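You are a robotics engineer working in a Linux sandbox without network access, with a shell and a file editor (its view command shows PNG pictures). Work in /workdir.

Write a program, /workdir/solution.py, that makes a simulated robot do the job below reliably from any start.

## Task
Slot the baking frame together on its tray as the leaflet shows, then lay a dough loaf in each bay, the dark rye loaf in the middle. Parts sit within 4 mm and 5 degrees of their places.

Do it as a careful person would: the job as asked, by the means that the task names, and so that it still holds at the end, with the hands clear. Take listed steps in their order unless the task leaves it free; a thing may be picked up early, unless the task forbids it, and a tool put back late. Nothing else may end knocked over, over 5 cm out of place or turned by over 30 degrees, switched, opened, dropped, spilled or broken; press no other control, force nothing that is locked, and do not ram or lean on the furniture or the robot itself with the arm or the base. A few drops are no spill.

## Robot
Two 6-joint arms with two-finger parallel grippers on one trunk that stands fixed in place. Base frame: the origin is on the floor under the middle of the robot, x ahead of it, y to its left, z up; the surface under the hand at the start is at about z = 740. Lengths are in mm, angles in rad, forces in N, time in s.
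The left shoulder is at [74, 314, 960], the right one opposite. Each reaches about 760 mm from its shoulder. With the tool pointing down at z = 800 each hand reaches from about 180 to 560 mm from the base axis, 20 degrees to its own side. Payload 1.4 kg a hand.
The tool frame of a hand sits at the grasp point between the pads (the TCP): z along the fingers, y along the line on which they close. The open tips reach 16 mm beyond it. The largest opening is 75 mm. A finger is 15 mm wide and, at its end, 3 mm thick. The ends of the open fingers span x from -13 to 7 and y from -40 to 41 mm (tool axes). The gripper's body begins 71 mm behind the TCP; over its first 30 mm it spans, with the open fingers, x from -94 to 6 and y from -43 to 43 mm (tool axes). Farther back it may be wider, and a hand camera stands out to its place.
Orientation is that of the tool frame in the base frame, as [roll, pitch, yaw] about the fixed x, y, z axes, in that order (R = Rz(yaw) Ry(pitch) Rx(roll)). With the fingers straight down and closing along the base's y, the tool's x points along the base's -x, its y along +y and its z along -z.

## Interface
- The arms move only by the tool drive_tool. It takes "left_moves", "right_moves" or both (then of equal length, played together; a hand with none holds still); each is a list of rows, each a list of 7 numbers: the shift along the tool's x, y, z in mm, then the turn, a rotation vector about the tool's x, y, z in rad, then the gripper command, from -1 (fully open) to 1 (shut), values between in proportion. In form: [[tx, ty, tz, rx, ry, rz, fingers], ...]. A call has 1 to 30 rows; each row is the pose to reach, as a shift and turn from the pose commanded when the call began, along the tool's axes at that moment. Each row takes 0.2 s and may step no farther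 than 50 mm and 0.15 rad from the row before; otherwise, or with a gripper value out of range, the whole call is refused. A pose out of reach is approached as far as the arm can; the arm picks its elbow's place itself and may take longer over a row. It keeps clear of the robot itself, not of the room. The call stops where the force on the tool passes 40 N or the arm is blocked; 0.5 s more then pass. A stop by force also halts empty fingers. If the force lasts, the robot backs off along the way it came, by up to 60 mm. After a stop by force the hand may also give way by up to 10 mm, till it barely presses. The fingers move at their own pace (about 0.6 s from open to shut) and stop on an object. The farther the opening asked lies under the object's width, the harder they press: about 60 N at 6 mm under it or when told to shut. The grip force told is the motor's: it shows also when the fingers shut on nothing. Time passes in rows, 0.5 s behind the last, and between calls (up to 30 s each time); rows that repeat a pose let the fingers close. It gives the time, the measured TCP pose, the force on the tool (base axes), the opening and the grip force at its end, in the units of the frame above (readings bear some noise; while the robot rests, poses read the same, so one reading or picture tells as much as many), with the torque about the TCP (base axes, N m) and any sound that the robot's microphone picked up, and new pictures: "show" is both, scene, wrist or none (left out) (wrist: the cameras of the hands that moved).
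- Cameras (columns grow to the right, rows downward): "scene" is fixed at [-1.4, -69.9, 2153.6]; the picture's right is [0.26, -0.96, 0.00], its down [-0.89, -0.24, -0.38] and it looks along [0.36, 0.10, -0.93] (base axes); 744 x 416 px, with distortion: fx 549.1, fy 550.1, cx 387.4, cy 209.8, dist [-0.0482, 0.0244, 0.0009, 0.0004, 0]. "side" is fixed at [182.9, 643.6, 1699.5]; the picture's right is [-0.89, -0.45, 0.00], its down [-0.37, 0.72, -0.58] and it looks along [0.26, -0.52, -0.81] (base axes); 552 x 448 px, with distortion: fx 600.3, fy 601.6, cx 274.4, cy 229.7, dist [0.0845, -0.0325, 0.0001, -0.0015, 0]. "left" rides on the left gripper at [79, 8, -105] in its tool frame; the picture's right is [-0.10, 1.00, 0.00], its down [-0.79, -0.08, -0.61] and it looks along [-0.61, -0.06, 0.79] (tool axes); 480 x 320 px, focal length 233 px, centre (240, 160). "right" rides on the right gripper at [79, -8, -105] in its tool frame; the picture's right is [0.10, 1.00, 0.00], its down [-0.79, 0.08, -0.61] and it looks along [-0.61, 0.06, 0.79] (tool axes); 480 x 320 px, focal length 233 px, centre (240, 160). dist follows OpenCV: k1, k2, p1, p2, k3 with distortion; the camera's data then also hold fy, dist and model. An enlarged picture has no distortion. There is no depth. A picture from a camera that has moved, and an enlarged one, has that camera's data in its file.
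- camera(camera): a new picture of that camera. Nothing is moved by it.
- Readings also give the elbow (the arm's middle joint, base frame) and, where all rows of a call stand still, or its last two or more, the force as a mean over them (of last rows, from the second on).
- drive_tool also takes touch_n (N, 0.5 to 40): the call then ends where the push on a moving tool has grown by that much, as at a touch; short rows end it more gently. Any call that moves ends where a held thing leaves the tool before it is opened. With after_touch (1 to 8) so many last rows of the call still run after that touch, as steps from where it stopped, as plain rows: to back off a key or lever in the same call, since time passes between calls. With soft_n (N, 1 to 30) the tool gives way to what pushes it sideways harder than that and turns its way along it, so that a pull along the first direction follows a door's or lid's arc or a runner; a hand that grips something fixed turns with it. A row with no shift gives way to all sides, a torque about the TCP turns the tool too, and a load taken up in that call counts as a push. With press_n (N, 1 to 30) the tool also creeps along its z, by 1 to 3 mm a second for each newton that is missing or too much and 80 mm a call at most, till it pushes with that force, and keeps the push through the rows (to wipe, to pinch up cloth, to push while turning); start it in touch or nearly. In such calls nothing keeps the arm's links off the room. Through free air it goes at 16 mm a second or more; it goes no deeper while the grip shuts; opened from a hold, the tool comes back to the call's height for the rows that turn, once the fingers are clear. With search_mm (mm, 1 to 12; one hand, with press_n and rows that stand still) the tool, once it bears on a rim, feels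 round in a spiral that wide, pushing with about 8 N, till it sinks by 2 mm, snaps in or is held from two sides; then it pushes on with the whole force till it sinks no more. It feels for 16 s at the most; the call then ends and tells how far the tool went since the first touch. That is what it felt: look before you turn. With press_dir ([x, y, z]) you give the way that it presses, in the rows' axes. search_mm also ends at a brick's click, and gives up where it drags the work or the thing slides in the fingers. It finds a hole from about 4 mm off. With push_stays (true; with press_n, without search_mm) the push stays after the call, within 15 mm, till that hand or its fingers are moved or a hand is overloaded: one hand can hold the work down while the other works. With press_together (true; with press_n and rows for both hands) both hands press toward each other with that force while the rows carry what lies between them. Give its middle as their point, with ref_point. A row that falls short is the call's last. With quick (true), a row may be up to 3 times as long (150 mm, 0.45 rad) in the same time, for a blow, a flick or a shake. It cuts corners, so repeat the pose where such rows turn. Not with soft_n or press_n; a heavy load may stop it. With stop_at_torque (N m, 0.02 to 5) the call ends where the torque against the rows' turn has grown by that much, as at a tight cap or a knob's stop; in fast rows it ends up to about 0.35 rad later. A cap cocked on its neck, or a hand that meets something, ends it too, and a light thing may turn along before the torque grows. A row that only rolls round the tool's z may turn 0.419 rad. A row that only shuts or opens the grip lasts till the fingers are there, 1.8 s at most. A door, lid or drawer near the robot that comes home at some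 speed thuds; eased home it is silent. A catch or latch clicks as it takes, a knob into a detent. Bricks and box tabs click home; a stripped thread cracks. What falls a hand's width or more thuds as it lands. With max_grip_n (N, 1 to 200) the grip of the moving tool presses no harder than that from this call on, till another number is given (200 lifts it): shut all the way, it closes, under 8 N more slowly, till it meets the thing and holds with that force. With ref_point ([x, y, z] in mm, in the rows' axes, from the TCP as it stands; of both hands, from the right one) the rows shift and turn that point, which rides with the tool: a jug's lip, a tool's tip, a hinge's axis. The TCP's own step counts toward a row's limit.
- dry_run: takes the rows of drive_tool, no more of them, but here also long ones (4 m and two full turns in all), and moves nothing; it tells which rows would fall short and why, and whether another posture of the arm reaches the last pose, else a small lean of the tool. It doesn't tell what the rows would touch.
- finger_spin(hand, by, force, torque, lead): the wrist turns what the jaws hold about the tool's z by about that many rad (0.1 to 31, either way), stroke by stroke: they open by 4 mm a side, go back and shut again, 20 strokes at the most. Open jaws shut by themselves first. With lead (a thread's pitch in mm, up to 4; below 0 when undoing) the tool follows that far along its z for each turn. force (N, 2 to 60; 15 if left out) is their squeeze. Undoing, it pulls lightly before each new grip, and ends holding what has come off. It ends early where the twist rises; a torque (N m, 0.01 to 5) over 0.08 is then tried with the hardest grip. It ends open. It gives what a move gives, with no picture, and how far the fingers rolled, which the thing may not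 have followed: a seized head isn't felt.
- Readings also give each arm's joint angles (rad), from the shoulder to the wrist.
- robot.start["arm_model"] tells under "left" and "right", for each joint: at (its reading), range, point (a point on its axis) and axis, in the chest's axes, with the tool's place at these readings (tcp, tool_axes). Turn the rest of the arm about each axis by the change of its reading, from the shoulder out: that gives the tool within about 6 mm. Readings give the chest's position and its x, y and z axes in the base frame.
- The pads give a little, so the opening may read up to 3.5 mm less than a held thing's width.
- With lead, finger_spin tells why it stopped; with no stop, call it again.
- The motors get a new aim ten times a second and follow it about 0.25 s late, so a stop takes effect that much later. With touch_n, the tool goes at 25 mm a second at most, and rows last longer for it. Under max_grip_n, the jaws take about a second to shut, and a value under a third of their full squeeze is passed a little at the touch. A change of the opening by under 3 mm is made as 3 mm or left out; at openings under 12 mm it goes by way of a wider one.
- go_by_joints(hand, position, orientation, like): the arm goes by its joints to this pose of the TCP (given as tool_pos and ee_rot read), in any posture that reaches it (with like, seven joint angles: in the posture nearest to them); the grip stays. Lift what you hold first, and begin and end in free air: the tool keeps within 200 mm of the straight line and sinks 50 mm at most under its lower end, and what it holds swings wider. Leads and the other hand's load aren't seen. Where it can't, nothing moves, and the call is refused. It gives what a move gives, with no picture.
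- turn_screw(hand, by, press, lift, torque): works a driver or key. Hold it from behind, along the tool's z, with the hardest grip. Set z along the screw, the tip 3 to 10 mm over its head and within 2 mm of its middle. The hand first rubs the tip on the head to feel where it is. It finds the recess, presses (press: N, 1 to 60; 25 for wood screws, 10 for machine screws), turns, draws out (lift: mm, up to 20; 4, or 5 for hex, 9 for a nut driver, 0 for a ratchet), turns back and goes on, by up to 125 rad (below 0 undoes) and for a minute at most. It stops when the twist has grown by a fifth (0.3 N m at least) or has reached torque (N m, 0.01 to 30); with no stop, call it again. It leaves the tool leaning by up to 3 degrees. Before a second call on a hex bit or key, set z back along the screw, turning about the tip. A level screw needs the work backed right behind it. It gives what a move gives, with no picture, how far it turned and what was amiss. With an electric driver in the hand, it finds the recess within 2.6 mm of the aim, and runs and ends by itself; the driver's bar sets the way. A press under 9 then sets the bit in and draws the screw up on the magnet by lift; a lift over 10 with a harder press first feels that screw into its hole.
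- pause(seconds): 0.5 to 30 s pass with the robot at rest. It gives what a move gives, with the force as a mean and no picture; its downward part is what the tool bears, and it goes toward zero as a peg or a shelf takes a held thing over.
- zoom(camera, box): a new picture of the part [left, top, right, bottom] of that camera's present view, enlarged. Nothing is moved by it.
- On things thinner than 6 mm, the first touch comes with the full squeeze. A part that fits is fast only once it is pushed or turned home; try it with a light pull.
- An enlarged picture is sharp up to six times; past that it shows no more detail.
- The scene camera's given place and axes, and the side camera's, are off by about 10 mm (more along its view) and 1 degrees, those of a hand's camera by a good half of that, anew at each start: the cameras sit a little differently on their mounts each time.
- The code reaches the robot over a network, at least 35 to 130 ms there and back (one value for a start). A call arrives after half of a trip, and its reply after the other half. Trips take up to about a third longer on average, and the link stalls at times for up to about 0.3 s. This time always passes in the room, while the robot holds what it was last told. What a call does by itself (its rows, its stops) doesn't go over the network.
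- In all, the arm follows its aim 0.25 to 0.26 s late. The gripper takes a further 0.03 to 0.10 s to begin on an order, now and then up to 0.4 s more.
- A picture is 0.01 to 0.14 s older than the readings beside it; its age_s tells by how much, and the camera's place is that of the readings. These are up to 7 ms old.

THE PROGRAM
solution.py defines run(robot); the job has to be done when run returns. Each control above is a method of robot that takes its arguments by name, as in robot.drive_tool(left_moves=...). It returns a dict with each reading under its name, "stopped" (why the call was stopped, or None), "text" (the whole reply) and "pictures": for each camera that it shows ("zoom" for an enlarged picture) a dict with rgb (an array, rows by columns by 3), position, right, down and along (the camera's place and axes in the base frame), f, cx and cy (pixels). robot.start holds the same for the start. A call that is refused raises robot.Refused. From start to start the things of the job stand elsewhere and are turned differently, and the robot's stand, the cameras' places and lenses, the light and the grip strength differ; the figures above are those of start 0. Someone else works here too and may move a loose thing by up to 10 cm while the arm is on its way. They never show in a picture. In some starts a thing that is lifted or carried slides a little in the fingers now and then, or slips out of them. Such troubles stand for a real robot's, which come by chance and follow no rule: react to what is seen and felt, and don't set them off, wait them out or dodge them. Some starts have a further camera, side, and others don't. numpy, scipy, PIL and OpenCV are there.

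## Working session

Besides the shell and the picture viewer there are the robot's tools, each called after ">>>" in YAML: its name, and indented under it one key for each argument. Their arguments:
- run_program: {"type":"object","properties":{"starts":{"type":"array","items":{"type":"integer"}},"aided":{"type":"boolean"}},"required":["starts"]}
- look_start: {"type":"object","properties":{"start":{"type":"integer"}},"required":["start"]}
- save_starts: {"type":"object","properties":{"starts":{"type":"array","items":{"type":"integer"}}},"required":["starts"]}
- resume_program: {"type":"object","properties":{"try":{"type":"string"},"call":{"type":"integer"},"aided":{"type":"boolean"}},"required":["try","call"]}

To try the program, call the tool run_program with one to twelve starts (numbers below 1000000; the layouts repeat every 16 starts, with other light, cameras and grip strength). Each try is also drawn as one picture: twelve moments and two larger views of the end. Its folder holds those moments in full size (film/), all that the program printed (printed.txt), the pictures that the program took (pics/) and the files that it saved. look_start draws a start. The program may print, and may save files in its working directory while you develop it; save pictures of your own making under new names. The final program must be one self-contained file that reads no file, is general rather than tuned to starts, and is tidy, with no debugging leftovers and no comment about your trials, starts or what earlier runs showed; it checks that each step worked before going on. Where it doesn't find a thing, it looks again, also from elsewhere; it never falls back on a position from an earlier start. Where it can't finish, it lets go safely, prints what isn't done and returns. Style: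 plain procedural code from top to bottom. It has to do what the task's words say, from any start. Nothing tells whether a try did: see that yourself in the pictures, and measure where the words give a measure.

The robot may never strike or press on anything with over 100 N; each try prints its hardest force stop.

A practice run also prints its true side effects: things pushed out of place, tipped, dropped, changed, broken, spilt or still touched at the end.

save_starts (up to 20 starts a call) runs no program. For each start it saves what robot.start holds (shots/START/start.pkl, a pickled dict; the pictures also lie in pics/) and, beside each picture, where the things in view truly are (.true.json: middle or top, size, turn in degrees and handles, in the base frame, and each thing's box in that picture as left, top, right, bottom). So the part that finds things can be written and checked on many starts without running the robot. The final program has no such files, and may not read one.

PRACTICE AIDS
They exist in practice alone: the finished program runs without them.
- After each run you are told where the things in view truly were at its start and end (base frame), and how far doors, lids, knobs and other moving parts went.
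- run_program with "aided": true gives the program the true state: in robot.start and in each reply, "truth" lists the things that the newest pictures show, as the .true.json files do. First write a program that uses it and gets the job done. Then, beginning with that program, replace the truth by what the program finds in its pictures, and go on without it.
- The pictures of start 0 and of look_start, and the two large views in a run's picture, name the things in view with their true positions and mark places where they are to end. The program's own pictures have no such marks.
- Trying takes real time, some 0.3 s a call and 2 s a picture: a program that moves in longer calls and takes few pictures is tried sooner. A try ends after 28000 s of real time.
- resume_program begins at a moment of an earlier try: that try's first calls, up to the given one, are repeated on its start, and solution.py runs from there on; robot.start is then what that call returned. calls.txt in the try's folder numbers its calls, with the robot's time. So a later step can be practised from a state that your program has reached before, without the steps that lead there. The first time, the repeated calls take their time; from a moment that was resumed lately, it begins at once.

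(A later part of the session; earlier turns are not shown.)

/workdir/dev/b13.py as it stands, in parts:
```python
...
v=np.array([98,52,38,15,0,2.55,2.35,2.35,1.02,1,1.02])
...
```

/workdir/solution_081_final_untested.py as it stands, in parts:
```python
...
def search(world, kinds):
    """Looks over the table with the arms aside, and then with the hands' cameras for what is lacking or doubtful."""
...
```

View /workdir/runs/083_start420/pics/000_scene.png

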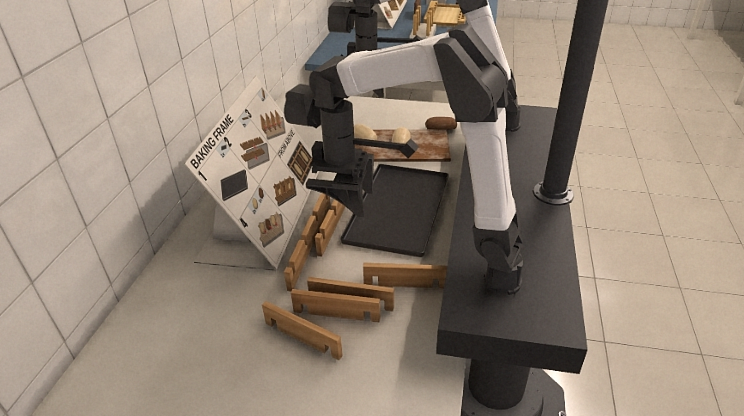

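View /workdir/runs/083_start420/l008.jpg

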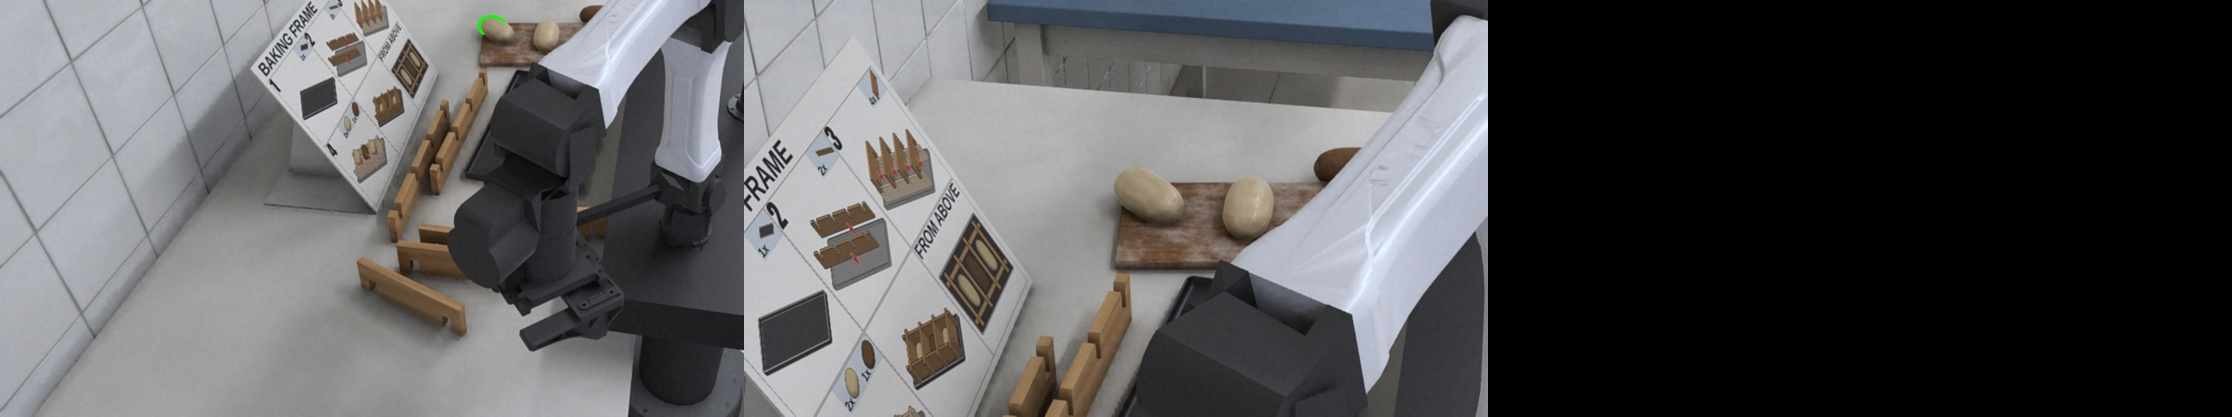

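View /workdir/runs/083_start420/l038.jpg

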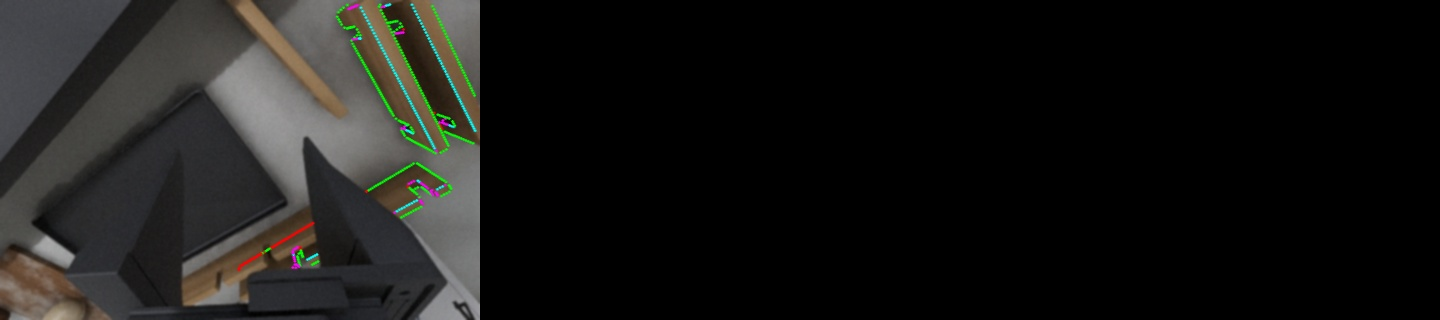

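```bash
cd /workdir && cat > /tmp/cams.py <<'E'
import glob,json,re,numpy as np
seen={}
for f in glob.glob('runs/*/pics/000_scene.json')+glob.glob('shots/*/pics/000_scene.json'):
    m=re.search(r'start(\d+)|shots/(\d+)',f); s=int(m.group(1) or m.group(2))
    if s in seen: continue
    d=json.load(open(f)); g=f.replace('scene','side')
    try: e=json.load(open(g))['position']
    except Exception: e=None
    seen[s]=(d['position'],e)
print(len(seen))
P=np.array([v[0] for v in seen.values()])
print(np.percentile(P,[0,5,25,50,75,95,100],axis=0).round())
for s in sorted(seen,key=lambda s:seen[s][0][1]):
    p,e=seen[s]
    if abs(p[1])>500: print(s,s%16,np.round(p),None if e is None else np.round(e))
print(sum(v[1] is not None for v in seen.values()))
E
python /tmp/cams.py; cat dev/p7.py | sed -n 1,400p
```

```text
100
[[ -70. -394. 1560.]
 [ -22. -236. 1785.]
 [ 125. -122. 1825.]
 [ 221.   -0. 1861.]
 [ 325.  139. 2121.]
 [ 661.  303. 2170.]
 [ 733. 1053. 2207.]]
420 4 [ 121. 1053. 1560.] [ -550. -1366.  1456.]
100


# ---------------------------------------------------------------- taking and putting

LOAF_PATS = (49.0, LOAF_RELEASE) * 3  # they stop a loaf rocking and keep it midway between the fingers
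LOAF_NIP = 46.5  # fingers that shut farther on a loaf in its bay squeeze it out
LOAF_LOOSE = 47.0  # fingers that stop wider than this have not got a proper hold
BOARD_RELEASE = THICK + 16
FLAT = np.array([1, 1, 0, 0, 0, 1])

# The heights at which a part is checked on its way down, how near it should be there, and how much height counts.
STAGES = {"long": ((22, 2.5, 0.3), (3.5, 1.3, 0.4)),
          "cross": ((HEIGHT + 6, 1.8, 0.3), (SLOT_DEPTH + 6, 1.3, 0.3)),
          "white": ((40, 2.0, 0.3), (0, 1.4, 0.6)),
          "rye": ((40, 2.0, 0.3), (0, 1.4, 0.6))}


def aligned(T, other):
    """T or its half turn, whichever points more like the other pose; the parts look the same either way round."""
    return T @ HALF_TURN if T[:3, 0] @ other[:3, 0] < 0 else T


def offset(thing, goal):
    return step_between(goal, aligned(placed(thing), goal))


def let_go(world, arm, opening):
    thing, arm["held"] = arm["held"], None
    thing.update(T=placed(thing), parent=None, shape=SHAPES[thing["kind"]])
    set_fingers(world, arm, opening)


def withdraw(world, arm):
    if apply(arm["tool"]["T"], key_points(arm))[:, 2].min() < work_top(world) + 10:
        slide(world, arm, backed(arm["tool"]["T"], 40), 7, free=False)
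    rise(world, arm)


def keeps_hold(world, arm):
    """Tells whether the thing is still between the fingers; if not, it is no longer known where it is."""
    thing = arm["held"]
    if thing and not 0.55 < arm["width"] / thing["span"] < 1.3:
        SAY("DROPPED width %.1f" % arm["width"])  #DEV
        world["things"] = others_than(world, thing)
        let_go(world, arm, min(OPEN, arm["width"] + 12))
        withdraw(world, arm)
    return arm["held"] is not None


def grip_pose(world, plan, height=0.0):
    """The tool's pose that high over its grip, or as low as the floor lets its open fingers go."""
    pose = stance(plan["thing"]) @ plan["take"]
    height = max(height, 1 - height_over_floor(world, apply(pose, plan["points"])))
    return raised(pose, height) if is_fallen(plan["thing"]) else backed(pose, height)


def approach(world, plan):
    """Brings the open fingers round the thing. Tells whether it was where it should be and they got there."""
    arm, thing = plan["arm"], plan["thing"]
    if not travel(world, arm, grip_pose(world, plan, 60), plan["opening"]):
        return False
    look(world, arm, [thing], [thing])
    pose = grip_pose(world, plan, 2)
    if not is_seen(thing) or pose_costs(world, arm, thing, pose[None], plan["points"], 0.02)[0] == np.inf:
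        return False
    tips = apply(stance(thing) @ plan["take"], plan["points"])[:, 2].min()
    for height in (corners(thing)[:, 2].max() + 7 - tips, 0):
        slide(world, arm, grip_pose(world, plan, height), 8, height > 0)
        look(world, arm)
        if not is_seen(thing, 0.45 if height else 0.3):
            return False
        pose = grip_pose(world, plan, height)
        settle(world, arm, pose, 1.6, 0.3 if height else 0.8, 4, height > 0)
        if not height: SAY("grip miss %.1f" % miss(arm, pose, 1))  #DEV
        if miss(arm, pose, 0.3 if height else 1) > 8:
            return False
    return True


def loose_opening(pose):
    """The opening at which fingers in that pose just don't squeeze a loaf."""
    return np.linalg.norm(pose[:3, 1] * np.take(LOAF_SIZE, (1, 1, 2))) + 2.5


def tuck(world, arm):
    """Gets the lower of two leaning fingers under a loaf's belly: nearly shut, they go right down to the floor."""
    pose = arm["tool"]["T"]
    set_fingers(world, arm, loose_opening(pose), max_grip_n=LOAF_SQUEEZE)
    height = height_over_floor(world, apply(pose, gripper_points(arm["opening"])))
    slide(world, arm, raised(pose, -height - 8), 3, free=False)


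def take(world, plan):
    """Shuts the fingers on the thing. Tells whether it is now between them."""
    arm, thing = plan["arm"], plan["thing"]
    if not approach(world, plan):
        return False
    if is_loaf(thing) and leans_far(plan["take"]):
        tuck(world, arm)
    set_fingers(world, arm, 0, max_grip_n=float(plan.get("squeeze", 200)))
    if is_loaf(thing) and arm["width"] > LOAF_LOOSE:
        SAY("regrip w%.1f" % arm["width"])  #DEV
        set_fingers(world, arm, LOAF_RELEASE)
        set_fingers(world, arm, 0)
    if is_loaf(thing): SAY("shut w%.1f f%.1f" % (arm["width"], arm["squeeze"]))  #DEV
    slip = step_between(arm["tool"]["T"], stance(thing) @ plan["take"]) * (1, 0, 1, 0, 1, 0)
    thing.update(T=nudge(np.eye(4), slip) @ inverse(plan["held"]), parent=arm["tool"], span=plan["span"], level=False)
    if is_loaf(thing):
        shape, squash = thing["shape"], (1, (arm["width"] + 0.8) / LOAF_SIZE[1], 1)
        thing["shape"] = dict(shape, hull=shape["hull"] * squash, blocks=shape["blocks"] * squash)
    arm["held"] = thing
    DEV["held"] = inverse(plan["held"])  #DEV
    return keeps_hold(world, arm)


def ease_out(world, arm):
    """Begins to lift a board away from any neighbour that stands so close that it could be toppled."""
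    board = arm["held"]
    outline = apply(placed(board), box(np.linspace(-0.5, 0.5, 30) * LENGTH[board["kind"]], (0,), (5, HEIGHT - 5)))
    shifts = np.outer((0, -6, 6, -12, 12, -18, 18), unit(placed(board)[:3, 1] * (1, 1, 0)))
    gaps = [distance_to(t, outline + shifts[:, None]).min(1) for t in others_than(world, board) if t["kind"] in LENGTH]
    shift = shifts[np.min(gaps + [np.full(len(shifts), 22)], 0).argmax()]
    if shift.any() and not is_over_tray(world, board):
        SAY("ease out %s" % shift)  #DEV
        slide(world, arm, frame(shift + 20 * UP) @ arm["tool"]["T"], 6, free=False)


def watch(world, arm, around, widely=False):
    """Looks at the held thing and those around its goal, and follows what has slid. Tells whether all are there."""
    if not keeps_hold(world, arm):
        return False
    views = look(world, arm, [arm["held"]] + around, [arm["held"]] * widely)
    for thing in [t for t in [arm["held"]] + around if t["found"] < (0.45 if is_loaf(t) else 0.62) * t["shown"]]:
        before = dict(thing)
        follow_thing(world, views, thing, 6 if thing["parent"] else 3)
        SAY("stray %s %d/%d -> %d/%d %s" % (thing["kind"], before["found"], before["shown"], thing["found"], thing["shown"], fs(step_between(before["T"], thing["T"]))))  #DEV
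        if thing["found"] < max(before["found"] + 0.1 * before["shown"], 0.4 * thing["shown"]):
            thing.update(before)
    return all(is_seen(t) for t in around if t["kind"] != "cross" and t["shown"] > 60)


def guide(world, arm, aim, around, within, upward):
    """Brings the loaded tool to the pose that aim() tells, by trimming and looking. Tells whether it got near."""
    for _ in range(3):
        if not keeps_hold(world, arm) or (arm["tool"]["T"] - aim())[2, 3] > 9:
            return False
        if not (settle(world, arm, aim(), 0.55 * within, upward) and watch(world, arm, around)):
            return False
        SAY("z%d miss %.1f %s" % (placed(arm["held"])[2, 3], miss(arm, aim()), fs(step_between(aim() @ arm["held"]["T"], placed(arm["held"])))))  #DEV
        if miss(arm, aim()) < within:
            break
    return miss(arm, aim()) < within + 2


def skim(world, arm, pose):
    """Carries a loaf to above the pose just clear of the plank, so that it can't fall far. Tells whether it did."""
    first, last = arm["angles"], nearest_angles(arm, pose)[0]
    load = key_points(arm)
    poses = [true_pose(arm, first + share * (last - first)) for share in eased(250 * abs(last - first).max(), 28)]
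    poses = np.array([raised(T, TABLE + PLANK_SIZE[2] + 22 - apply(T, load)[:, 2].min()) for T in poses])
    points = np.vstack([gripper_points(arm["width"]), *np.linspace(load[:4], load[4:], 7)])
    cost = pose_costs(world, arm, arm["held"], poses, points, 0.02, 0).max()
    SAY("skim %.1f" % cost)  #DEV
    if cost > 5 or not slide(world, arm, poses[0], 10, free=False):
        return False
    short = max(0, (poses[0] - arm["tool"]["T"])[2, 3])
    SAY("short %.0f" % short)  #DEV
    path = [raised(T, height) for T, height in zip(poses, np.linspace(short, 0, len(poses)))]
    return follow(world, arm, [nearest_angles(arm, T)[0] for T in path], free=False)


def put(world, arm, goal, around):
    """Carries the held thing to the pose that goal() tells and lowers it there. Tells whether it got there.

    With no things around it, the goal is a spot on the bare table.
    """
    thing = arm["held"]

    def aim(height):
        pose = goal() @ inverse(thing["T"])
        if is_loaf(thing) and around:
            height += max(4, FRAME_TOP - apply(pose, FINGER_WAIST)[2])
        return raised(pose, max(height, goal()[2, 3] + 4 - apply(pose, gripper_points(arm["width"]))[:, 2].min()))

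    skimmed = is_loaf(thing) and not around and skim(world, arm, aim(0))
    if not ((skimmed or (keeps_hold(world, arm) and travel(world, arm, aim(0)))) and watch(world, arm, around, True)):
        return False
    SAY("in hand " + fs(step_between(DEV["held"], thing["T"])) + " w%.1f f%.1f" % (arm["width"], arm["squeeze"]))  #DEV
    if pose_costs(world, arm, thing, aim(4)[None], gripper_points(20), 0.02)[0] == np.inf:
        return False
    if not around:
        return slide(world, arm, aim(25), 8) and watch(world, arm, []) and slide(world, arm, aim(3), 4, free=False)
    for height, within, upward in STAGES[thing["kind"]]:
        if not (slide(world, arm, aim(height), 6) and guide(world, arm, lambda: aim(height), around, within, upward)):
            return False
    if thing["kind"] == "cross":
        if not dip(world, arm, aim(SLOT_DEPTH - 11)):
            return False
        SAY("dipped " + fs(step_between(raised(goal(), SLOT_DEPTH - 11), placed(thing))))  #DEV
        if not (slide(world, arm, aim(-2), 4, free=False) and watch(world, arm, around)):
            return False
        SAY("seated " + fs(step_between(goal(), placed(thing))))  #DEV
        return corners(thing)[::2, 2].max() - goal()[2, 3] < 12
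    return True


def release(world, arm, floor, around):
    """Lets go of the held thing just over its floor and draws back. Tells whether it is seen to rest there."""
    thing = arm["held"]
    let_go(world, arm, (LOAF_RELEASE if around else 64) if is_loaf(thing) else BOARD_RELEASE)
    if is_loaf(thing) and around:
        set_fingers(world, arm, *LOAF_PATS)
    thing["T"] = upright(*middle(thing)[:2], floor, yaw_of(thing["T"]))
    withdraw(world, arm)
    look(world, arm, [thing] + around, [thing])
    return is_seen(thing)


def set_down(world, arm):
    """Lowers what the hand holds till it rests on something, and lets go."""
    down = -arm["tool"]["T"][2, :3]
    depths = np.arange(0, max(1, height_over_floor(world, corners(arm["held"]))), 5)[:30]
    drive(world, arm, [tool_row((*depth * down, 0, 0, 0), arm["opening"]) for depth in depths], touch_n=15)
    arm.update(command=arm["angles"], anchored=False)
    arm["held"]["doubtful"] = True
    let_go(world, arm, min(OPEN, arm["width"] + 14))
    withdraw(world, arm)


def set_aside(world, arm, homes):
    """Puts what the hand holds on one of the homes, or on another free spot that it can reach."""
    thing = arm["held"]
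    spots = [spot @ end for spot in [*homes, *free_spots(world, thing)] for end in (np.eye(4), HALF_TURN)]
    if spots:
        costs = pose_costs(world, arm, thing, spots @ inverse(thing["T"]), gripper_points(arm["width"] + 16), 0.05)
        costs += [swing_cost(thing, placed(thing), spot) for spot in spots]
        costs += [np.linalg.norm(spot[:3, 3] - middle(thing)) / 200 for spot in spots]
        costs[2 * len(homes):] += 2
        spot = spots[costs.argmin()]
        SAY("set aside %.1f %s" % (costs.min(), fmt(spot)))  #DEV
        if costs.min() == np.inf:
            travel(world, arm, frame(spot[:3, 3] - middle(thing)) @ arm["tool"]["T"])
        elif put(world, arm, lambda: spot, []):
            release(world, arm, spot[2, 3], [])
    if keeps_hold(world, arm):
        set_down(world, arm)


def carry(world, plan, goal, around):
    """Takes a thing to its goal and lets go. If that fails, it ends on the table and all is looked over again."""
    arm, thing = plan["arm"], plan["thing"]
    grip = stance(thing) @ plan["take"]
    make_way(world, arm)
    if take(world, plan):
        home = upright(*placed(thing)[:3, 3], yaw_of(placed(thing)))
        if not is_loaf(thing):
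            ease_out(world, arm)
        for _ in range(3 if around else 1):
            if put(world, arm, lambda: goal() @ plan["end"], around) and release(world, arm, goal()[2, 3], around):
                SAY("left at " + fs(offset(thing, goal())))  #DEV
                return
            if not keeps_hold(world, arm):
                break
            SAY("PUT FAILED")  #DEV
            rise(world, arm)
            follow_work(world, arm)
        doubt_things(world)
        if keeps_hold(world, arm):
            set_aside(world, arm, [home if around else goal()])
    doubt_things(world)
    arm["failed"].append(grip)
    withdraw(world, arm)
    SAY("SEARCH")  #DEV
    search(world, ("tray", thing["kind"]))


def stand_up(world, plan, homes):
    """One hand holds a fallen board up; the other takes it over and sets it down on its edge."""
    board, giver, taker = plan["thing"], plan["arm"], plan["taker"]
    grip = board["T"] @ plan["take"]
    make_way(world, giver)
    if take(world, plan) and travel(world, giver, plan["pose"] @ inverse(board["T"])) and watch(world, giver, [], True):
        costs = takeover_costs(world, taker, board, [placed(board)], [inverse(board["T"])], homes, 0.1).ravel()
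        giver["held"] = dict(board)
        board.update(T=placed(board), parent=None)
        SAY("takeover %.1f" % costs.min())  #DEV
        takeover = dict(pick(grips_for(board, True), costs.argmin()), arm=taker, thing=board)
        SAY(desc(takeover))  #DEV
        if costs.min() < np.inf and take(world, takeover):
            let_go(world, giver, min(OPEN, 1.4 * plan["span"]))
            slide(world, giver, backed(giver["tool"]["T"], 60), free=False)
            make_way(world, taker)
            if keeps_hold(world, taker):
                set_aside(world, taker, homes)
        else:
            withdraw(world, taker)
            make_way(world, giver)
            world["things"] = others_than(world, board)
    if keeps_hold(world, giver):
        world["things"] = others_than(world, board)
        travel(world, giver, grip)
        set_down(world, giver)
    giver["failed"].append(grip)
    rise(world, giver)
    SAY("SEARCH")  #DEV
    search(world, ("tray", board["kind"]))


def swivel(world, steps):
    """Turns a loaf where it lies, between open fingers."""
    arm, loaf = steps[0]["arm"], steps[0]["thing"]
    make_way(world, arm)
    if approach(world, steps[0]):
        for step in steps[1:]:
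            arm["opening"] = 64.0
            slide(world, arm, grip_pose(world, step), 12, free=False)
        set_fingers(world, arm, OPEN)
    withdraw(world, arm)
    look_again(world, loaf)


def turn_over(world, plan):
    """Lifts an overturned loaf by one end, so that it hangs, and trails it down onto its flat side."""
    loaf, arm, spot = plan["thing"], plan["arm"], plan["spot"]
    grip, pose = stance(loaf) @ plan["take"], raised(spot, 4) @ plan["end"] @ plan["held"]
    ahead = (apply(pose, 12 * UP) - spot[:3, 3]) * (1, 1, 0)
    height = 36 + np.linalg.norm(ahead)
    arc = [frame(100 * (share - 1) * unit(ahead) + height * (1 - share ** 2) * UP) @ pose for share in eased(130, 7)]
    make_way(world, arm)
    if take(world, plan):
        loaf["T"] = frame((0, 0, 32), turn((0, np.pi / 2, 0))) @ frame(-UP * LOAF_SIZE[2] / 2)
        if travel(world, arm, arc[0]) and slide(world, arm, arc[0], 6):
            follow(world, arm, [nearest_angles(arm, T)[0] for T in arc], free=False)
            loaf["T"] = inverse(plan["held"])
    if keeps_hold(world, arm):
        set_down(world, arm)
    arm["failed"].append(grip)
    withdraw(world, arm)
    look_again(world, loaf)


def drag(world, board, goal, around):
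    """Shifts the assembled frame on the tray by one of its cross boards."""
    plan = plan_move(world, board, board["T"], goal, snug=True)
    SAY("== drag " + desc(plan) + fs(offset(board, goal)))  #DEV
    if plan["cost"] == np.inf:
        return
    arm = plan["arm"]

    def aim():
        return raised(aligned(goal, placed(board)), 2) @ inverse(board["T"])

    make_way(world, arm)
    if take(world, plan) and slide(world, arm, aim(), 3, free=False):
        guide(world, arm, aim, around, 1.2, 0.45)
    if keeps_hold(world, arm):
        let_go(world, arm, THICK + 12)
    withdraw(world, arm)
    look(world, arm, around, [board] + [t for t in around if t["kind"] != "tray"])


def reach_into_bay(goal, R, point):
    """The tool, turned by R, with its tips as near the point as the bay allows, and its widest opening there."""
    x, _, z = apply(inverse(goal), point)
    pose = frame(apply(goal, (x, 0, z)) - R @ (-1, 0, 16), R)
    pose = raised(pose, max(0, FRAME_TOP - apply(pose, FINGER_WAIST)[2]))
    outline = np.vstack([np.linspace((6, 0, 16), (6, 0, -24), 20), np.linspace((-8, 0, 16), (-35, 0, -24), 20)])
    x, _, z = apply(inverse(goal) @ pose, outline).T
    x, end = x[z < HEIGHT + 1], SLOTS["cross"][1] - THICK / 2 - 2.5
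    shift = np.clip(0, -end - x.min(initial=0), end - x.max(initial=0))
    return frame(shift * goal[:3, 0]) @ pose, LOAF_RELEASE + min(12, 0.4 * (apply(pose, FINGER_WAIST)[2] - FRAME_TOP))


def sideways(step):
    """How far a loaf that is off its place by this step stands out toward a side of its bay."""
    return abs(step[1]) + 25 * abs(step[5])


def nudge_loaf(world, loaf, goal):
    """Reaches into the bay on both sides of a loaf, pinches it lightly and slides it to the bay's middle.

    A loaf that is propped on the frame is taken by its upper half. One that lies to a side is first pinched
    straight at several places, beginning at the end beside which the fingers find most room.
    """
    grips = grips_for(loaf, True)
    ways = ways_to_take(world, loaf, raised(goal, 40), dict(grips, cost=25 * (grips["take"][:, 2, 0] + 0.15) ** 2))
    plan, step = plan_move(world, loaf, goal, raised(goal, LOAF_FALL), True, ways), offset(loaf, goal)
    SAY("== nudge " + desc(plan) + fs(step))  #DEV
    if plan["cost"] == np.inf:
        return
    arm, R = plan["arm"], (goal @ plan["end"] @ plan["held"])[:3, :3]
    lying = aligned(stance(loaf), goal)

    def station(along):
        return reach_into_bay(goal, R, apply(lying, (along, 0, LOAF_TIPS)))

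    def on_loaf(pose):
        return apply(inverse(lying) @ pose, (-1, 0, 16))

    flat = loaf["level"] or loaf["overturned"]
```

```bash
cd /workdir && sed -n 400,745p dev/p7.py
```

```text
    flat = loaf["level"] or loaf["overturned"]
    if not flat:
        places = [20 * np.sign(lying[2, 0])]
    elif sideways(step) > 3:
        ends = {end: on_loaf(station(38 * end)[0]) for end in (-1, 1)}
        end = min(ends, key=lambda e: abs(ends[e][1]) + width_share(ends[e][0]) * LOAF_SIZE[1] / 2)
        places = [38 * end, 22 * end, -22 * end, 0]
    else:
        places = [0]
    start, opening = station(places[0])
    make_way(world, arm)
    if not travel(world, arm, raised(start, 40), opening):
        return
    look(world, arm)
    slide(world, arm, raised(start, 40), 5)
    settle(world, arm, raised(start, 40), 1.0, 0.6, 4)
    for along in places:
        pose = station(along)[0]
        if along != places[0]:
            slide(world, arm, raised(arm["tool"]["T"], 9), 5, free=False)
            slide(world, arm, raised(pose, 9), 5, free=False)
        slide(world, arm, pose, 5, free=False)
        look(world, arm)
        settle(world, arm, pose, 1.0, 0.6, 4, free=False)
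        SAY("nudge miss " + fs(step_between(pose, arm["tool"]["T"])))  #DEV
        if miss(arm, pose, 1) > 6:
            break
        nip = LOAF_NIP * width_share(on_loaf(pose)[0]) * flat
        set_fingers(world, arm, *LOAF_PATS[:4 * flat], nip, max_grip_n=LOAF_PINCH)
        if along == places[-1]:
            ahead = (arm["tool"]["T"] - pose)[:3, 3] @ goal[:3, 0] + on_loaf(pose)[0]
            pose = reach_into_bay(goal, R, apply(goal, (ahead, 0, LOAF_TIPS)))[0]
            if "extra" in DEV: pose = goal @ DEV["extra"] @ inverse(goal) @ pose  #DEV
            if miss(arm, pose, 1) > 6:
                slide(world, arm, pose, 3, free=False)
            settle(world, arm, pose, 0.8, 0.5, 4, free=False)
            SAY("nudged " + fs(step_between(pose, arm["tool"]["T"])) + " w%.1f" % arm["width"])  #DEV
        set_fingers(world, arm, LOAF_RELEASE)
        set_fingers(world, arm, *LOAF_PATS)
    withdraw(world, arm)


def follow_work(world, arm):
    """Finds the tray again if it has been moved, and takes what stands on it along."""
    tray, views = of_kind(world, "tray")[0], fixed_views(world, QUARTERS[0])
    work = [t for t in others_than(world, arm["held"]) if distance_to(tray, t["T"][:3, 3]) < 5]
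    fit(views, world["things"], work, reaches=(2,))
    if fitness(tray) >= 0 or not (found := detect(views, "tray", [arm["held"]])):
        return
    shift = aligned(found["T"], tray["T"]) @ inverse(tray["T"])
    shifted = [dict(thing, T=shift @ thing["T"]) for thing in work]
    for thing in shifted:
        follow_thing(dict(world, things=others_than(world, *work) + shifted), views, thing, 3)
    if sum(map(fitness, shifted)) > max(0, sum(map(fitness, work))):
        for thing, moved in zip(work, shifted):
            thing.update(moved)


# ---------------------------------------------------------------- the job

FRAME = [("long", y) for y in SLOTS["cross"]] + [("cross", x) for x in SLOTS["long"]]
BAYS = [("white", 88.0), ("rye", 0.0), ("white", -88.0)]
PLACES = FRAME + BAYS
MOST_TRIES = 16
MOST_RIGHTINGS = 12
MOST_SWIVELS = 4
NAMES = {"long": "long side", "cross": "cross board", "white": "white loaf", "rye": "rye loaf"}


def place_on_tray(world, kind, at):
    """Where the leaflet has the part: at tells how far from the middle of the tray."""
    T = of_kind(world, "tray")[0]["T"]
    tray = upright(*T[:2, 3], TABLE + TRAY_FLOOR, yaw_of(T) % np.pi)
    return tray @ (upright(0, at, 0, 0) if kind == "long" else upright(at, 0, 0, np.pi / 2))


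def lies_at(world, thing, kind, at):
    step = offset(thing, place_on_tray(world, kind, at))
    turned = np.linalg.norm(step[5 if is_loaf(thing) else 3:])
    return not thing["parent"] and np.hypot(step[0] / 1.5, step[1]) < 25 and turned < 0.6


def occupant(world, kind, at):
    return next((thing for thing in of_kind(world, kind) if lies_at(world, thing, kind, at)), None)


def misplacement(world, kind, at):
    """The step from the part's place on the tray to the part."""
    thing = occupant(world, kind, at)
    return offset(thing, place_on_tray(world, kind, at)) if thing and thing["level"] else np.full(6, np.inf)


def is_within(step, share=1.0):
    """Whether a misplacement is within that share of what the task allows."""
    return np.hypot(*step[:2]) <= 4 * share and abs(step[5]) <= 5 * DEG * share


def goal_for(world, kind, at):
    """The part's place, adapted to the long sides that stand already."""
    goal = place_on_tray(world, kind, at)
    sides = [(y, occupant(world, "long", y)) for y in SLOTS["cross"] if kind != "long" or y != at]
    sides = [nudge(place_on_tray(world, "long", y), offset(t, place_on_tray(world, "long", y))) for y, t in sides if t]
    if kind == "long":
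        return nudge(goal, 0.6 * step_between(goal, sides[0] @ upright(0, 2 * at, 0, 0)) * FLAT) if sides else goal
    if len(sides) < 2:
        return goal
    a, b = (apply(T, (at, 0, 0)) for T in sides)
    adapted = upright(*(a + b)[:2] / 2, goal[2, 3], np.arctan2(*(b - a)[[1, 0]]))
    return adapted @ frame((np.clip(step_between(adapted, goal)[0], -3, 3) * (kind in LOAVES), 0, 0))


def crosses_in(world):
    return sum(occupant(world, "cross", x) is not None for x in SLOTS["long"])


def is_seated(world, kind, at, slack):
    """Whether the part sits well enough to go on; slack widens the limit for a long side that can still swing."""
    thing = occupant(world, kind, at)
    if not thing or not thing["level"]:
        return False
    if kind != "long" or crosses_in(world) > 1:
        return True
    step = offset(thing, goal_for(world, kind, at))
    slots_off = max(abs(step[0]), abs(step[1]) + SLOTS["long"][-1] * abs(step[5]))
    return slots_off < slack * (4.5 if crosses_in(world) else 1.7)


def homes_for(world, board):
    """The poses on the tray at which a board that is being stood up can be set down."""
    if board["kind"] != "long" or crosses_in(world):
        return []
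    vacant = [goal_for(world, *place) for place in FRAME[:2] if not occupant(world, *place)]
    return vacant + [place_on_tray(world, "long", 0)]


def clear_way(world, board, cost):
    """Moves a long side over to the other place if that eases standing the board up. Tells whether it did try."""
    near, far = sorted(FRAME[:2], key=lambda place: distance_to(board, place_on_tray(world, *place)[:3, 3]))
    other, goal = occupant(world, *near), place_on_tray(world, *far)
    if not other or occupant(world, *far) or crosses_in(world):
        return False
    cleared = dict(world, things=others_than(world, other) + [dict(other, T=goal)])
    plan = plan_direct(world, [other], goal, False)
    if plan["cost"] == np.inf or plan_handover(cleared, board, homes_for(cleared, board))["cost"] + 2 >= cost:
        return False
    SAY("== clear " + desc(plan))  #DEV
    carry(world, plan, lambda: place_on_tray(world, *far), of_kind(world, "tray"))
    return True


def right_board(world, board):
    """Makes one move toward standing a fallen board up. Tells whether it made one."""
    plan = plan_handover(world, board, homes_for(world, board))
    if clear_way(world, board, plan["cost"]):
        return True
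    if plan["cost"] < np.inf:
        SAY("== stand up %s %s%.0f span %.0f %s" % (board["kind"], plan["arm"]["hand"], plan["cost"], plan["span"], fmt(plan["pose"])))  #DEV
        stand_up(world, plan, homes_for(world, board))
    return plan["cost"] < np.inf


def right_loaf(world, loaf):
    """Makes one move toward righting a loaf that fell on its back or into a wrong bay. Tells whether it made one."""
    bay = next((bay for bay in BAYS if lies_at(world, loaf, *bay) and middle(loaf)[2] < FRAME_TOP - 15), None)
    if not (loaf["overturned"] or (bay and bay[0] != loaf["kind"])):
        return False
    if bay and sideways(offset(loaf, goal_for(world, *bay))) > 3:
        nudge_loaf(world, loaf, goal_for(world, *bay))
        look_again(world, loaf)
    elif not bay and (plan := plan_aside(world, loaf, END_GRIPS, 35))["cost"] < 25:
        SAY("== turn over %s %s" % (desc(plan), fmt(plan["spot"])))  #DEV
        turn_over(world, plan)
    elif (plan := plan_aside(world, loaf, bay_grips(loaf) if bay else GRIPS[loaf["kind"]], 6))["cost"] < np.inf:
        SAY("== aside %s %s" % (desc(plan), fmt(plan["spot"])))  #DEV
        carry(world, plan, lambda: plan["spot"], [])
        look_again(world, loaf)
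    else:
        return False
    return True


def right_things(world, loaves_too):
    """Makes one move toward righting what has fallen. Tells whether it made one."""
    for thing in of_kind(world, *LENGTH) + of_kind(world, *LOAVES) * loaves_too:
        if world["rightings"] >= MOST_RIGHTINGS:
            break
        if right_loaf(world, thing) if is_loaf(thing) else is_fallen(thing) and right_board(world, thing):
            world["rightings"] += 1
            return True
    return False


def fetch(world, detour):
    """Moves a thing to the detour's spot, but turns a loaf toward the arm if the fingers would lean too far on it."""
    loaf = detour["thing"]
    if is_loaf(loaf) and leans_far(detour["take"]) and not is_over_tray(world, loaf):
        if world["swivels"] < MOST_SWIVELS and len(steps := plan_swivel(world, detour["arm"], loaf)) > 1:
            SAY("== swivel " + " ".join(step["note"] for step in steps))  #DEV
            world["swivels"] += 1
            swivel(world, steps)
            return
    carry(world, detour, lambda: detour["spot"], [])


def bring(world, kind, at):
    """Makes one move toward filling a place."""
    if lacking(world, (kind,)):
        search(world, ("tray", kind))
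        if not of_kind(world, "tray") or is_seated(world, kind, at, 1):
            return
    if right_things(world, kind in LOAVES):
        return
    there, goal = occupant(world, kind, at), goal_for(world, kind, at)
    if there and kind == "long" and crosses_in(world):
        drag(world, there, goal, of_kind(world, "tray"))
        return
    if there and is_loaf(there) and middle(there)[2] < FRAME_TOP:
        nudge_loaf(world, there, goal)
        look_again(world, there)
        return
    used = [occupant(world, *place) for place in PLACES if place != (kind, at)]
    things = [t for t in others_than(world, *used) if t["kind"] == kind and stance(t)[2, 2] >= STANDING]
    things = [there] if there else [t for t in things if is_over_tray(world, t)] or things
    if not things:
        return
    goal = raised(goal, LOAF_FALL * (kind in LOAVES))
    plan = plan_direct(world, things, goal, kind in LOAVES)
    SAY("== %s %s %s" % (kind, at, desc(plan)))  #DEV
    if plan["cost"] > 18:
        make_way(world, None)
        find_plank(world, overview(world))
        for thing in things:
            peek(world, handiest_arm(world, thing), middle(thing), 0, [thing])
        plan, detour = (planner(world, things, goal, kind in LOAVES) for planner in (plan_direct, plan_detour))
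        SAY("== detour %s %s" % (desc(detour), fmt(detour.get("spot", goal))))  #DEV
        if detour["cost"] + 8 < plan["cost"]:
            fetch(world, detour)
            return
    if plan["cost"] < np.inf:
        around = of_kind(world, "tray") + [t for t in used if t and not is_loaf(t)]
        carry(world, plan, lambda: goal_for(world, kind, at), around)


def centre_frame(world):
    """Drags the assembled frame toward the middle of the tray, if it stands off that. Tells whether it did."""
    steps = {place: misplacement(world, *place) for place in FRAME}
    if world["drags"] >= 4 or all(is_within(step, 0.65 + 0.08 * world["drags"]) for step in steps.values()):
        return False
    world["drags"] += 1
    worst = max((FRAME[2], FRAME[-1]), key=lambda p: np.hypot(*steps[p][:2]) + SLOTS["cross"][1] * abs(steps[p][5]))
    around = of_kind(world, "tray") + [occupant(world, *place) for place in FRAME if place != worst]
    drag(world, occupant(world, *worst), place_on_tray(world, *worst), around)
    return True


def touch_up(world):
    """Nudges the loaves that lie well off their places and the middle of their bays. Tells whether there were any."""
    crooked = [bay for bay in BAYS if occupant(world, *bay) and not is_within(misplacement(world, *bay), 0.72)
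               and not is_within(offset(occupant(world, *bay), goal_for(world, *bay)), 0.3)]
    for place in crooked:
        nudge_loaf(world, occupant(world, *place), goal_for(world, *place))
    return bool(crooked)


def inspect(world):
    """Looks the work over closely with all cameras. A loaf is sought anew, as a shift along it hardly shows."""
    search(world, ("tray",))
    for tray in of_kind(world, "tray"):
        SAY("before  " + " ".join("%s(%.1f %.1f %.1f)" % (p[0][0], *(misplacement(world, *p)[[0, 1, 5]] / (1, 1, DEG))) for p in PLACES))  #DEV
        views = [peek(world, arm, middle(tray), 0, [tray]) for arm in world["arms"]]
        make_way(world, None)
        views += fixed_views(world, surroundings([tray]))
        refresh(world, views)
        for loaf in [t for t in of_kind(world, *LOAVES) if t["level"]]:
            follow_thing(world, views, loaf, 3)
        SAY("inspect " + " ".join("%s(%.1f %.1f %.1f)" % (p[0][0], *(misplacement(world, *p)[[0, 1, 5]] / (1, 1, DEG))) for p in PLACES))  #DEV


def assemble(world):
    """Fills the places in their order, and goes back to any whose part doesn't sit well."""
    tries = dict.fromkeys(PLACES + [None], 0)
    inspected = False
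    while of_kind(world, "tray"):
        places = FRAME + sorted((bay for bay in BAYS if tries[bay] < MOST_TRIES), key=lambda bay: tries[bay] // 4)
        place = next((p for p in places if not is_seated(world, *p, 1 + 0.1 * min(8, tries[p]))), None)
        if place is None and not inspected:
            inspect(world)
            inspected = True
            continue
        tries[place] += 1
        if tries[place] > (MOST_TRIES if place else MOST_TRIES / 2):
            return
        inspected = False
        if place in FRAME:
            bring(world, *place)
        elif centre_frame(world):
            inspect(world)
        elif place:
            bring(world, *place)
        elif not touch_up(world):
            return


def report(world):
    if not of_kind(world, "tray"):
        print("Not done: the tray was not found.")
        return
    steps = [(kind, at, misplacement(world, kind, at)) for kind, at in PLACES]
    SAY("FINAL " + " ".join("%s(%.1f %.1f %.1f)" % (k[0], s[0], s[1], s[5] / DEG) for k, _, s in steps))  #DEV
    undone = ["the %s %+.0f mm from the tray's middle" % (NAMES[kind], at)
              for kind, at, step in steps if not is_within(step)]
    if undone:
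        print("Not in place: " + "; ".join(undone) + ".")
    else:
        print("The frame is together and the loaves are in their bays.")


def run(robot):
    start = robot.start
    world = dict(robot=robot, arms=[make_arm(start, hand) for hand in SIDE], things=[], planks=[], cameras=[],
                 drags=0, rightings=0, swivels=0, begun=False)
    for name in ("scene", "side"):
        if name in start["pictures"]:
            picture = start["pictures"][name]
            camera = node(camera_pose(picture), spread((8, 8, 15), 0.7), name=name, gains=colour_cast([picture]))
            camera["whole"] = make_view(picture, camera)
            world["cameras"].append(camera)
    DEV["w"] = world  #DEV
    try:
        make_way(world, None)
        calibrate_fixed(world)
        for arm in world["arms"]:
            calibrate_arm(world, arm)
        if lacking(world, ("tray", "long", "cross")):
            search(world, ("tray", "long", "cross"))
        if of_kind(world, "tray"):
            ground = surroundings(of_kind(world, "tray", "long", "cross") + world["planks"], 20)
            world.update(ground=Delaunay(ground[:, :2]), begun=True)
            assemble(world)
    except (robot.Refused, np.linalg.LinAlgError) as trouble:
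        print("Had to stop:", trouble)
        for arm in world["arms"]:
            if arm["held"]:
                set_down(world, arm)
    make_way(world, None)
    report(world)
```

View /workdir/runs/083_start420/pics/000_side.png

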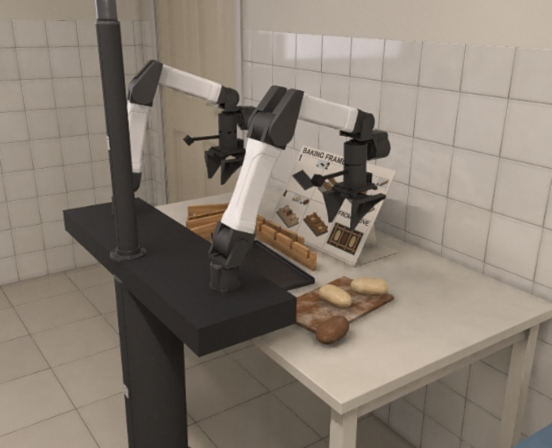

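```bash
cd /workdir && cat > /tmp/cams.py <<'E'
import glob,json,re,numpy as np
seen={}
for f in glob.glob('runs/*/pics/000_scene.json')+glob.glob('shots/*/pics/000_scene.json'):
    m=re.search(r'start(\d+)|shots/(\d+)',f); s=int(m.group(1) or m.group(2))
    if s in seen: continue
    d=json.load(open(f)); g=f.replace('scene','side')
    try: e=json.load(open(g))['position']
    except Exception: e=None
    seen[s]=(d['position'],e)
print(len(seen), sum(v[1] is not None for v in seen.values()))
for k in (0,1):
  P=np.array([v[k] for v in seen.values() if v[k] is not None])
  print(np.percentile(P,[0,5,25,50,75,95,100],axis=0).round())
for s in sorted(seen):
    p,e=seen[s]
    if abs(p[1])>450 or p[2]<1700 or e is None or e[2]<1400 or abs(e[1])>1100: print(s,s%16,np.round(p),None if e is None else np.round(e))
E
python /tmp/cams.py; ls shots | tr '\n' ' '
```

```text
100 100
[[ -70. -394. 1560.]
 [ -22. -236. 1785.]
 [ 125. -122. 1825.]
 [ 221.   -0. 1861.]
 [ 325.  139. 2121.]
 [ 661.  303. 2170.]
 [ 733. 1053. 2207.]]
[[ -772. -1656.  1177.]
 [ -508. -1242.  1398.]
 [  -21.  -762.  1488.]
 [  201.  -531.  1659.]
 [  666.   666.  1873.]
 [  808.   986.  2193.]
 [  886.  1280.  2284.]]
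11 11 [ 183. -201. 1844.] [  -17. -1441.  1797.]
14 14 [ 134.  101. 2134.] [ 232.  778. 1400.]
20 4 [  89.   86. 1810.] [-772. 1273. 2284.]
21 5 [ 223. -159. 1778.] [ 168. -766. 1383.]
132 4 [ 345.  415. 2111.] [  22.  716. 1381.]
160 0 [ 279.   50. 1836.] [ 195. 1129. 1574.]
182 6 [ 258. -112. 1800.] [  104. -1162.  2142.]
189 13 [ 162. -267. 1803.] [-133. 1280. 1790.]
300 12 [ -20.  -37. 2152.] [   -8. -1419.  1843.]
324 4 [ 398.  155. 1819.] [  -19. -1235.  1177.]
400 0 [ 235. -171. 1831.] [ 715. -705. 1399.]
403 3 [ -39. -216. 2160.] [ -30. -778. 1383.]
405 5 [ 595.  161. 2128.] [ -360. -1656.  2098.]
412 12 [ 132. -180. 1824.] [  148. -1429.  1897.]
420 4 [ 121. 1053. 1560.] [ -550. -1366.  1456.]
1018 10 [ 724.  107. 1804.] [  13. -792. 1374.]
0 1 10 1000 11 12 13 14 15 16 17 18 19 2 20 21 22 23 24 25 26 27 28 29 3 30 31 4 5 5003 6 7 70006 8 9 900009 
```

>>> save_starts:
  starts: [3004,3020,3036,3052,3068,3084,3100,3116,3132,3148,3011,3027,3043,3059,3075,3013,3029,3045,3061,3077]

```text
shots/3004: start.pkl, pics/000_scene.true.json, pics/000_right.true.json, pics/000_left.true.json, pics/000_side.true.json
shots/3020: start.pkl, pics/000_scene.true.json, pics/000_right.true.json, pics/000_left.true.json, pics/000_side.true.json
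shots/3036: start.pkl, pics/000_scene.true.json, pics/000_right.true.json, pics/000_left.true.json, pics/000_side.true.json
shots/3052: start.pkl, pics/000_scene.true.json, pics/000_right.true.json, pics/000_left.true.json, pics/000_side.true.json
shots/3068: start.pkl, pics/000_scene.true.json, pics/000_right.true.json, pics/000_left.true.json, pics/000_side.true.json
shots/3084: start.pkl, pics/000_scene.true.json, pics/000_right.true.json, pics/000_left.true.json, pics/000_side.true.json
shots/3100: start.pkl, pics/000_scene.true.json, pics/000_right.true.json, pics/000_left.true.json, pics/000_side.true.json
shots/3116: start.pkl, pics/000_scene.true.json, pics/000_right.true.json, pics/000_left.true.json, pics/000_side.true.json
shots/3132: start.pkl, pics/000_scene.true.json, pics/000_right.true.json, pics/000_left.true.json, pics/000_side.true.json
shots/3148: start.pkl, pics/000_scene.true.json, pics/000_right.true.json, pics/000_left.true.json, pics/000_side.true.json
shots/3011: start.pkl, pics/000_scene.true.json, pics/000_right.true.json, pics/000_left.true.json, pics/000_side.true.json
shots/3027: start.pkl, pics/000_scene.true.json, pics/000_right.true.json, pics/000_left.true.json, pics/000_side.true.json
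shots/3043: start.pkl, pics/000_scene.true.json, pics/000_right.true.json, pics/000_left.true.json, pics/000_side.true.json
shots/3059: start.pkl, pics/000_scene.true.json, pics/000_right.true.json, pics/000_left.true.json, pics/000_side.true.json
shots/3075: start.pkl, pics/000_scene.true.json, pics/000_right.true.json, pics/000_left.true.json, pics/000_side.true.json
shots/3013: start.pkl, pics/000_scene.true.json, pics/000_right.true.json, pics/000_left.true.json, pics/000_side.true.json
shots/3029: start.pkl, pics/000_scene.true.json, pics/000_right.true.json, pics/000_left.true.json, pics/000_side.true.json
shots/3045: start.pkl, pics/000_scene.true.json, pics/000_right.true.json, pics/000_left.true.json, pics/000_side.true.json
shots/3061: start.pkl, pics/000_scene.true.json, pics/000_right.true.json, pics/000_left.true.json, pics/000_side.true.json
shots/3077: start.pkl, pics/000_scene.true.json, pics/000_right.true.json, pics/000_left.true.json, pics/000_side.true.json
```

>>> save_starts:
  starts: [3200,3201,3202,3203,3204,3205,3206,3207,3208,3209,3210,3211,3212,3213,3214,3215,3216,3217,3218,3219]

```text
shots/3200: start.pkl, pics/000_scene.true.json, pics/000_right.true.json, pics/000_left.true.json, pics/000_side.true.json
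shots/3201: start.pkl, pics/000_scene.true.json, pics/000_right.true.json, pics/000_left.true.json, pics/000_side.true.json
shots/3202: start.pkl, pics/000_scene.true.json, pics/000_right.true.json, pics/000_left.true.json, pics/000_side.true.json
shots/3203: start.pkl, pics/000_scene.true.json, pics/000_right.true.json, pics/000_left.true.json, pics/000_side.true.json
shots/3204: start.pkl, pics/000_scene.true.json, pics/000_right.true.json, pics/000_left.true.json, pics/000_side.true.json
shots/3205: start.pkl, pics/000_scene.true.json, pics/000_right.true.json, pics/000_left.true.json, pics/000_side.true.json
shots/3206: start.pkl, pics/000_scene.true.json, pics/000_right.true.json, pics/000_left.true.json, pics/000_side.true.json
shots/3207: start.pkl, pics/000_scene.true.json, pics/000_right.true.json, pics/000_left.true.json, pics/000_side.true.json
shots/3208: start.pkl, pics/000_scene.true.json, pics/000_right.true.json, pics/000_left.true.json, pics/000_side.true.json
shots/3209: start.pkl, pics/000_scene.true.json, pics/000_right.true.json, pics/000_left.true.json, pics/000_side.true.json
shots/3210: start.pkl, pics/000_scene.true.json, pics/000_right.true.json, pics/000_left.true.json, pics/000_side.true.json
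shots/3211: start.pkl, pics/000_scene.true.json, pics/000_right.true.json, pics/000_left.true.json, pics/000_side.true.json
shots/3212: start.pkl, pics/000_scene.true.json, pics/000_right.true.json, pics/000_left.true.json, pics/000_side.true.json
shots/3213: start.pkl, pics/000_scene.true.json, pics/000_right.true.json, pics/000_left.true.json, pics/000_side.true.json
shots/3214: start.pkl, pics/000_scene.true.json, pics/000_right.true.json, pics/000_left.true.json, pics/000_side.true.json
shots/3215: start.pkl, pics/000_scene.true.json, pics/000_right.true.json, pics/000_left.true.json, pics/000_side.true.json
shots/3216: start.pkl, pics/000_scene.true.json, pics/000_right.true.json, pics/000_left.true.json, pics/000_side.true.json
shots/3217: start.pkl, pics/000_scene.true.json, pics/000_right.true.json, pics/000_left.true.json, pics/000_side.true.json
shots/3218: start.pkl, pics/000_scene.true.json, pics/000_right.true.json, pics/000_left.true.json, pics/000_side.true.json
shots/3219: start.pkl, pics/000_scene.true.json, pics/000_right.true.json, pics/000_left.true.json, pics/000_side.true.json
```

>>> save_starts:
  starts: [3220,3221,3222,3223,3224,3225,3226,3227,3228,3229,3230,3231,3232,3233,3234,3235,3236,3237,3238,3239]

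```text
shots/3220: start.pkl, pics/000_scene.true.json, pics/000_right.true.json, pics/000_left.true.json, pics/000_side.true.json
shots/3221: start.pkl, pics/000_scene.true.json, pics/000_right.true.json, pics/000_left.true.json, pics/000_side.true.json
shots/3222: start.pkl, pics/000_scene.true.json, pics/000_right.true.json, pics/000_left.true.json, pics/000_side.true.json
shots/3223: start.pkl, pics/000_scene.true.json, pics/000_right.true.json, pics/000_left.true.json, pics/000_side.true.json
shots/3224: start.pkl, pics/000_scene.true.json, pics/000_right.true.json, pics/000_left.true.json, pics/000_side.true.json
shots/3225: start.pkl, pics/000_scene.true.json, pics/000_right.true.json, pics/000_left.true.json, pics/000_side.true.json
shots/3226: start.pkl, pics/000_scene.true.json, pics/000_right.true.json, pics/000_left.true.json, pics/000_side.true.json
shots/3227: start.pkl, pics/000_scene.true.json, pics/000_right.true.json, pics/000_left.true.json, pics/000_side.true.json
shots/3228: start.pkl, pics/000_scene.true.json, pics/000_right.true.json, pics/000_left.true.json, pics/000_side.true.json
shots/3229: start.pkl, pics/000_scene.true.json, pics/000_right.true.json, pics/000_left.true.json, pics/000_side.true.json
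shots/3230: start.pkl, pics/000_scene.true.json, pics/000_right.true.json, pics/000_left.true.json, pics/000_side.true.json
shots/3231: start.pkl, pics/000_scene.true.json, pics/000_right.true.json, pics/000_left.true.json, pics/000_side.true.json
shots/3232: start.pkl, pics/000_scene.true.json, pics/000_right.true.json, pics/000_left.true.json, pics/000_side.true.json
shots/3233: start.pkl, pics/000_scene.true.json, pics/000_right.true.json, pics/000_left.true.json, pics/000_side.true.json
shots/3234: start.pkl, pics/000_scene.true.json, pics/000_right.true.json, pics/000_left.true.json, pics/000_side.true.json
shots/3235: start.pkl, pics/000_scene.true.json, pics/000_right.true.json, pics/000_left.true.json, pics/000_side.true.json
shots/3236: start.pkl, pics/000_scene.true.json, pics/000_right.true.json, pics/000_left.true.json, pics/000_side.true.json
shots/3237: start.pkl, pics/000_scene.true.json, pics/000_right.true.json, pics/000_left.true.json, pics/000_side.true.json
shots/3238: start.pkl, pics/000_scene.true.json, pics/000_right.true.json, pics/000_left.true.json, pics/000_side.true.json
shots/3239: start.pkl, pics/000_scene.true.json, pics/000_right.true.json, pics/000_left.true.json, pics/000_side.true.json
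```

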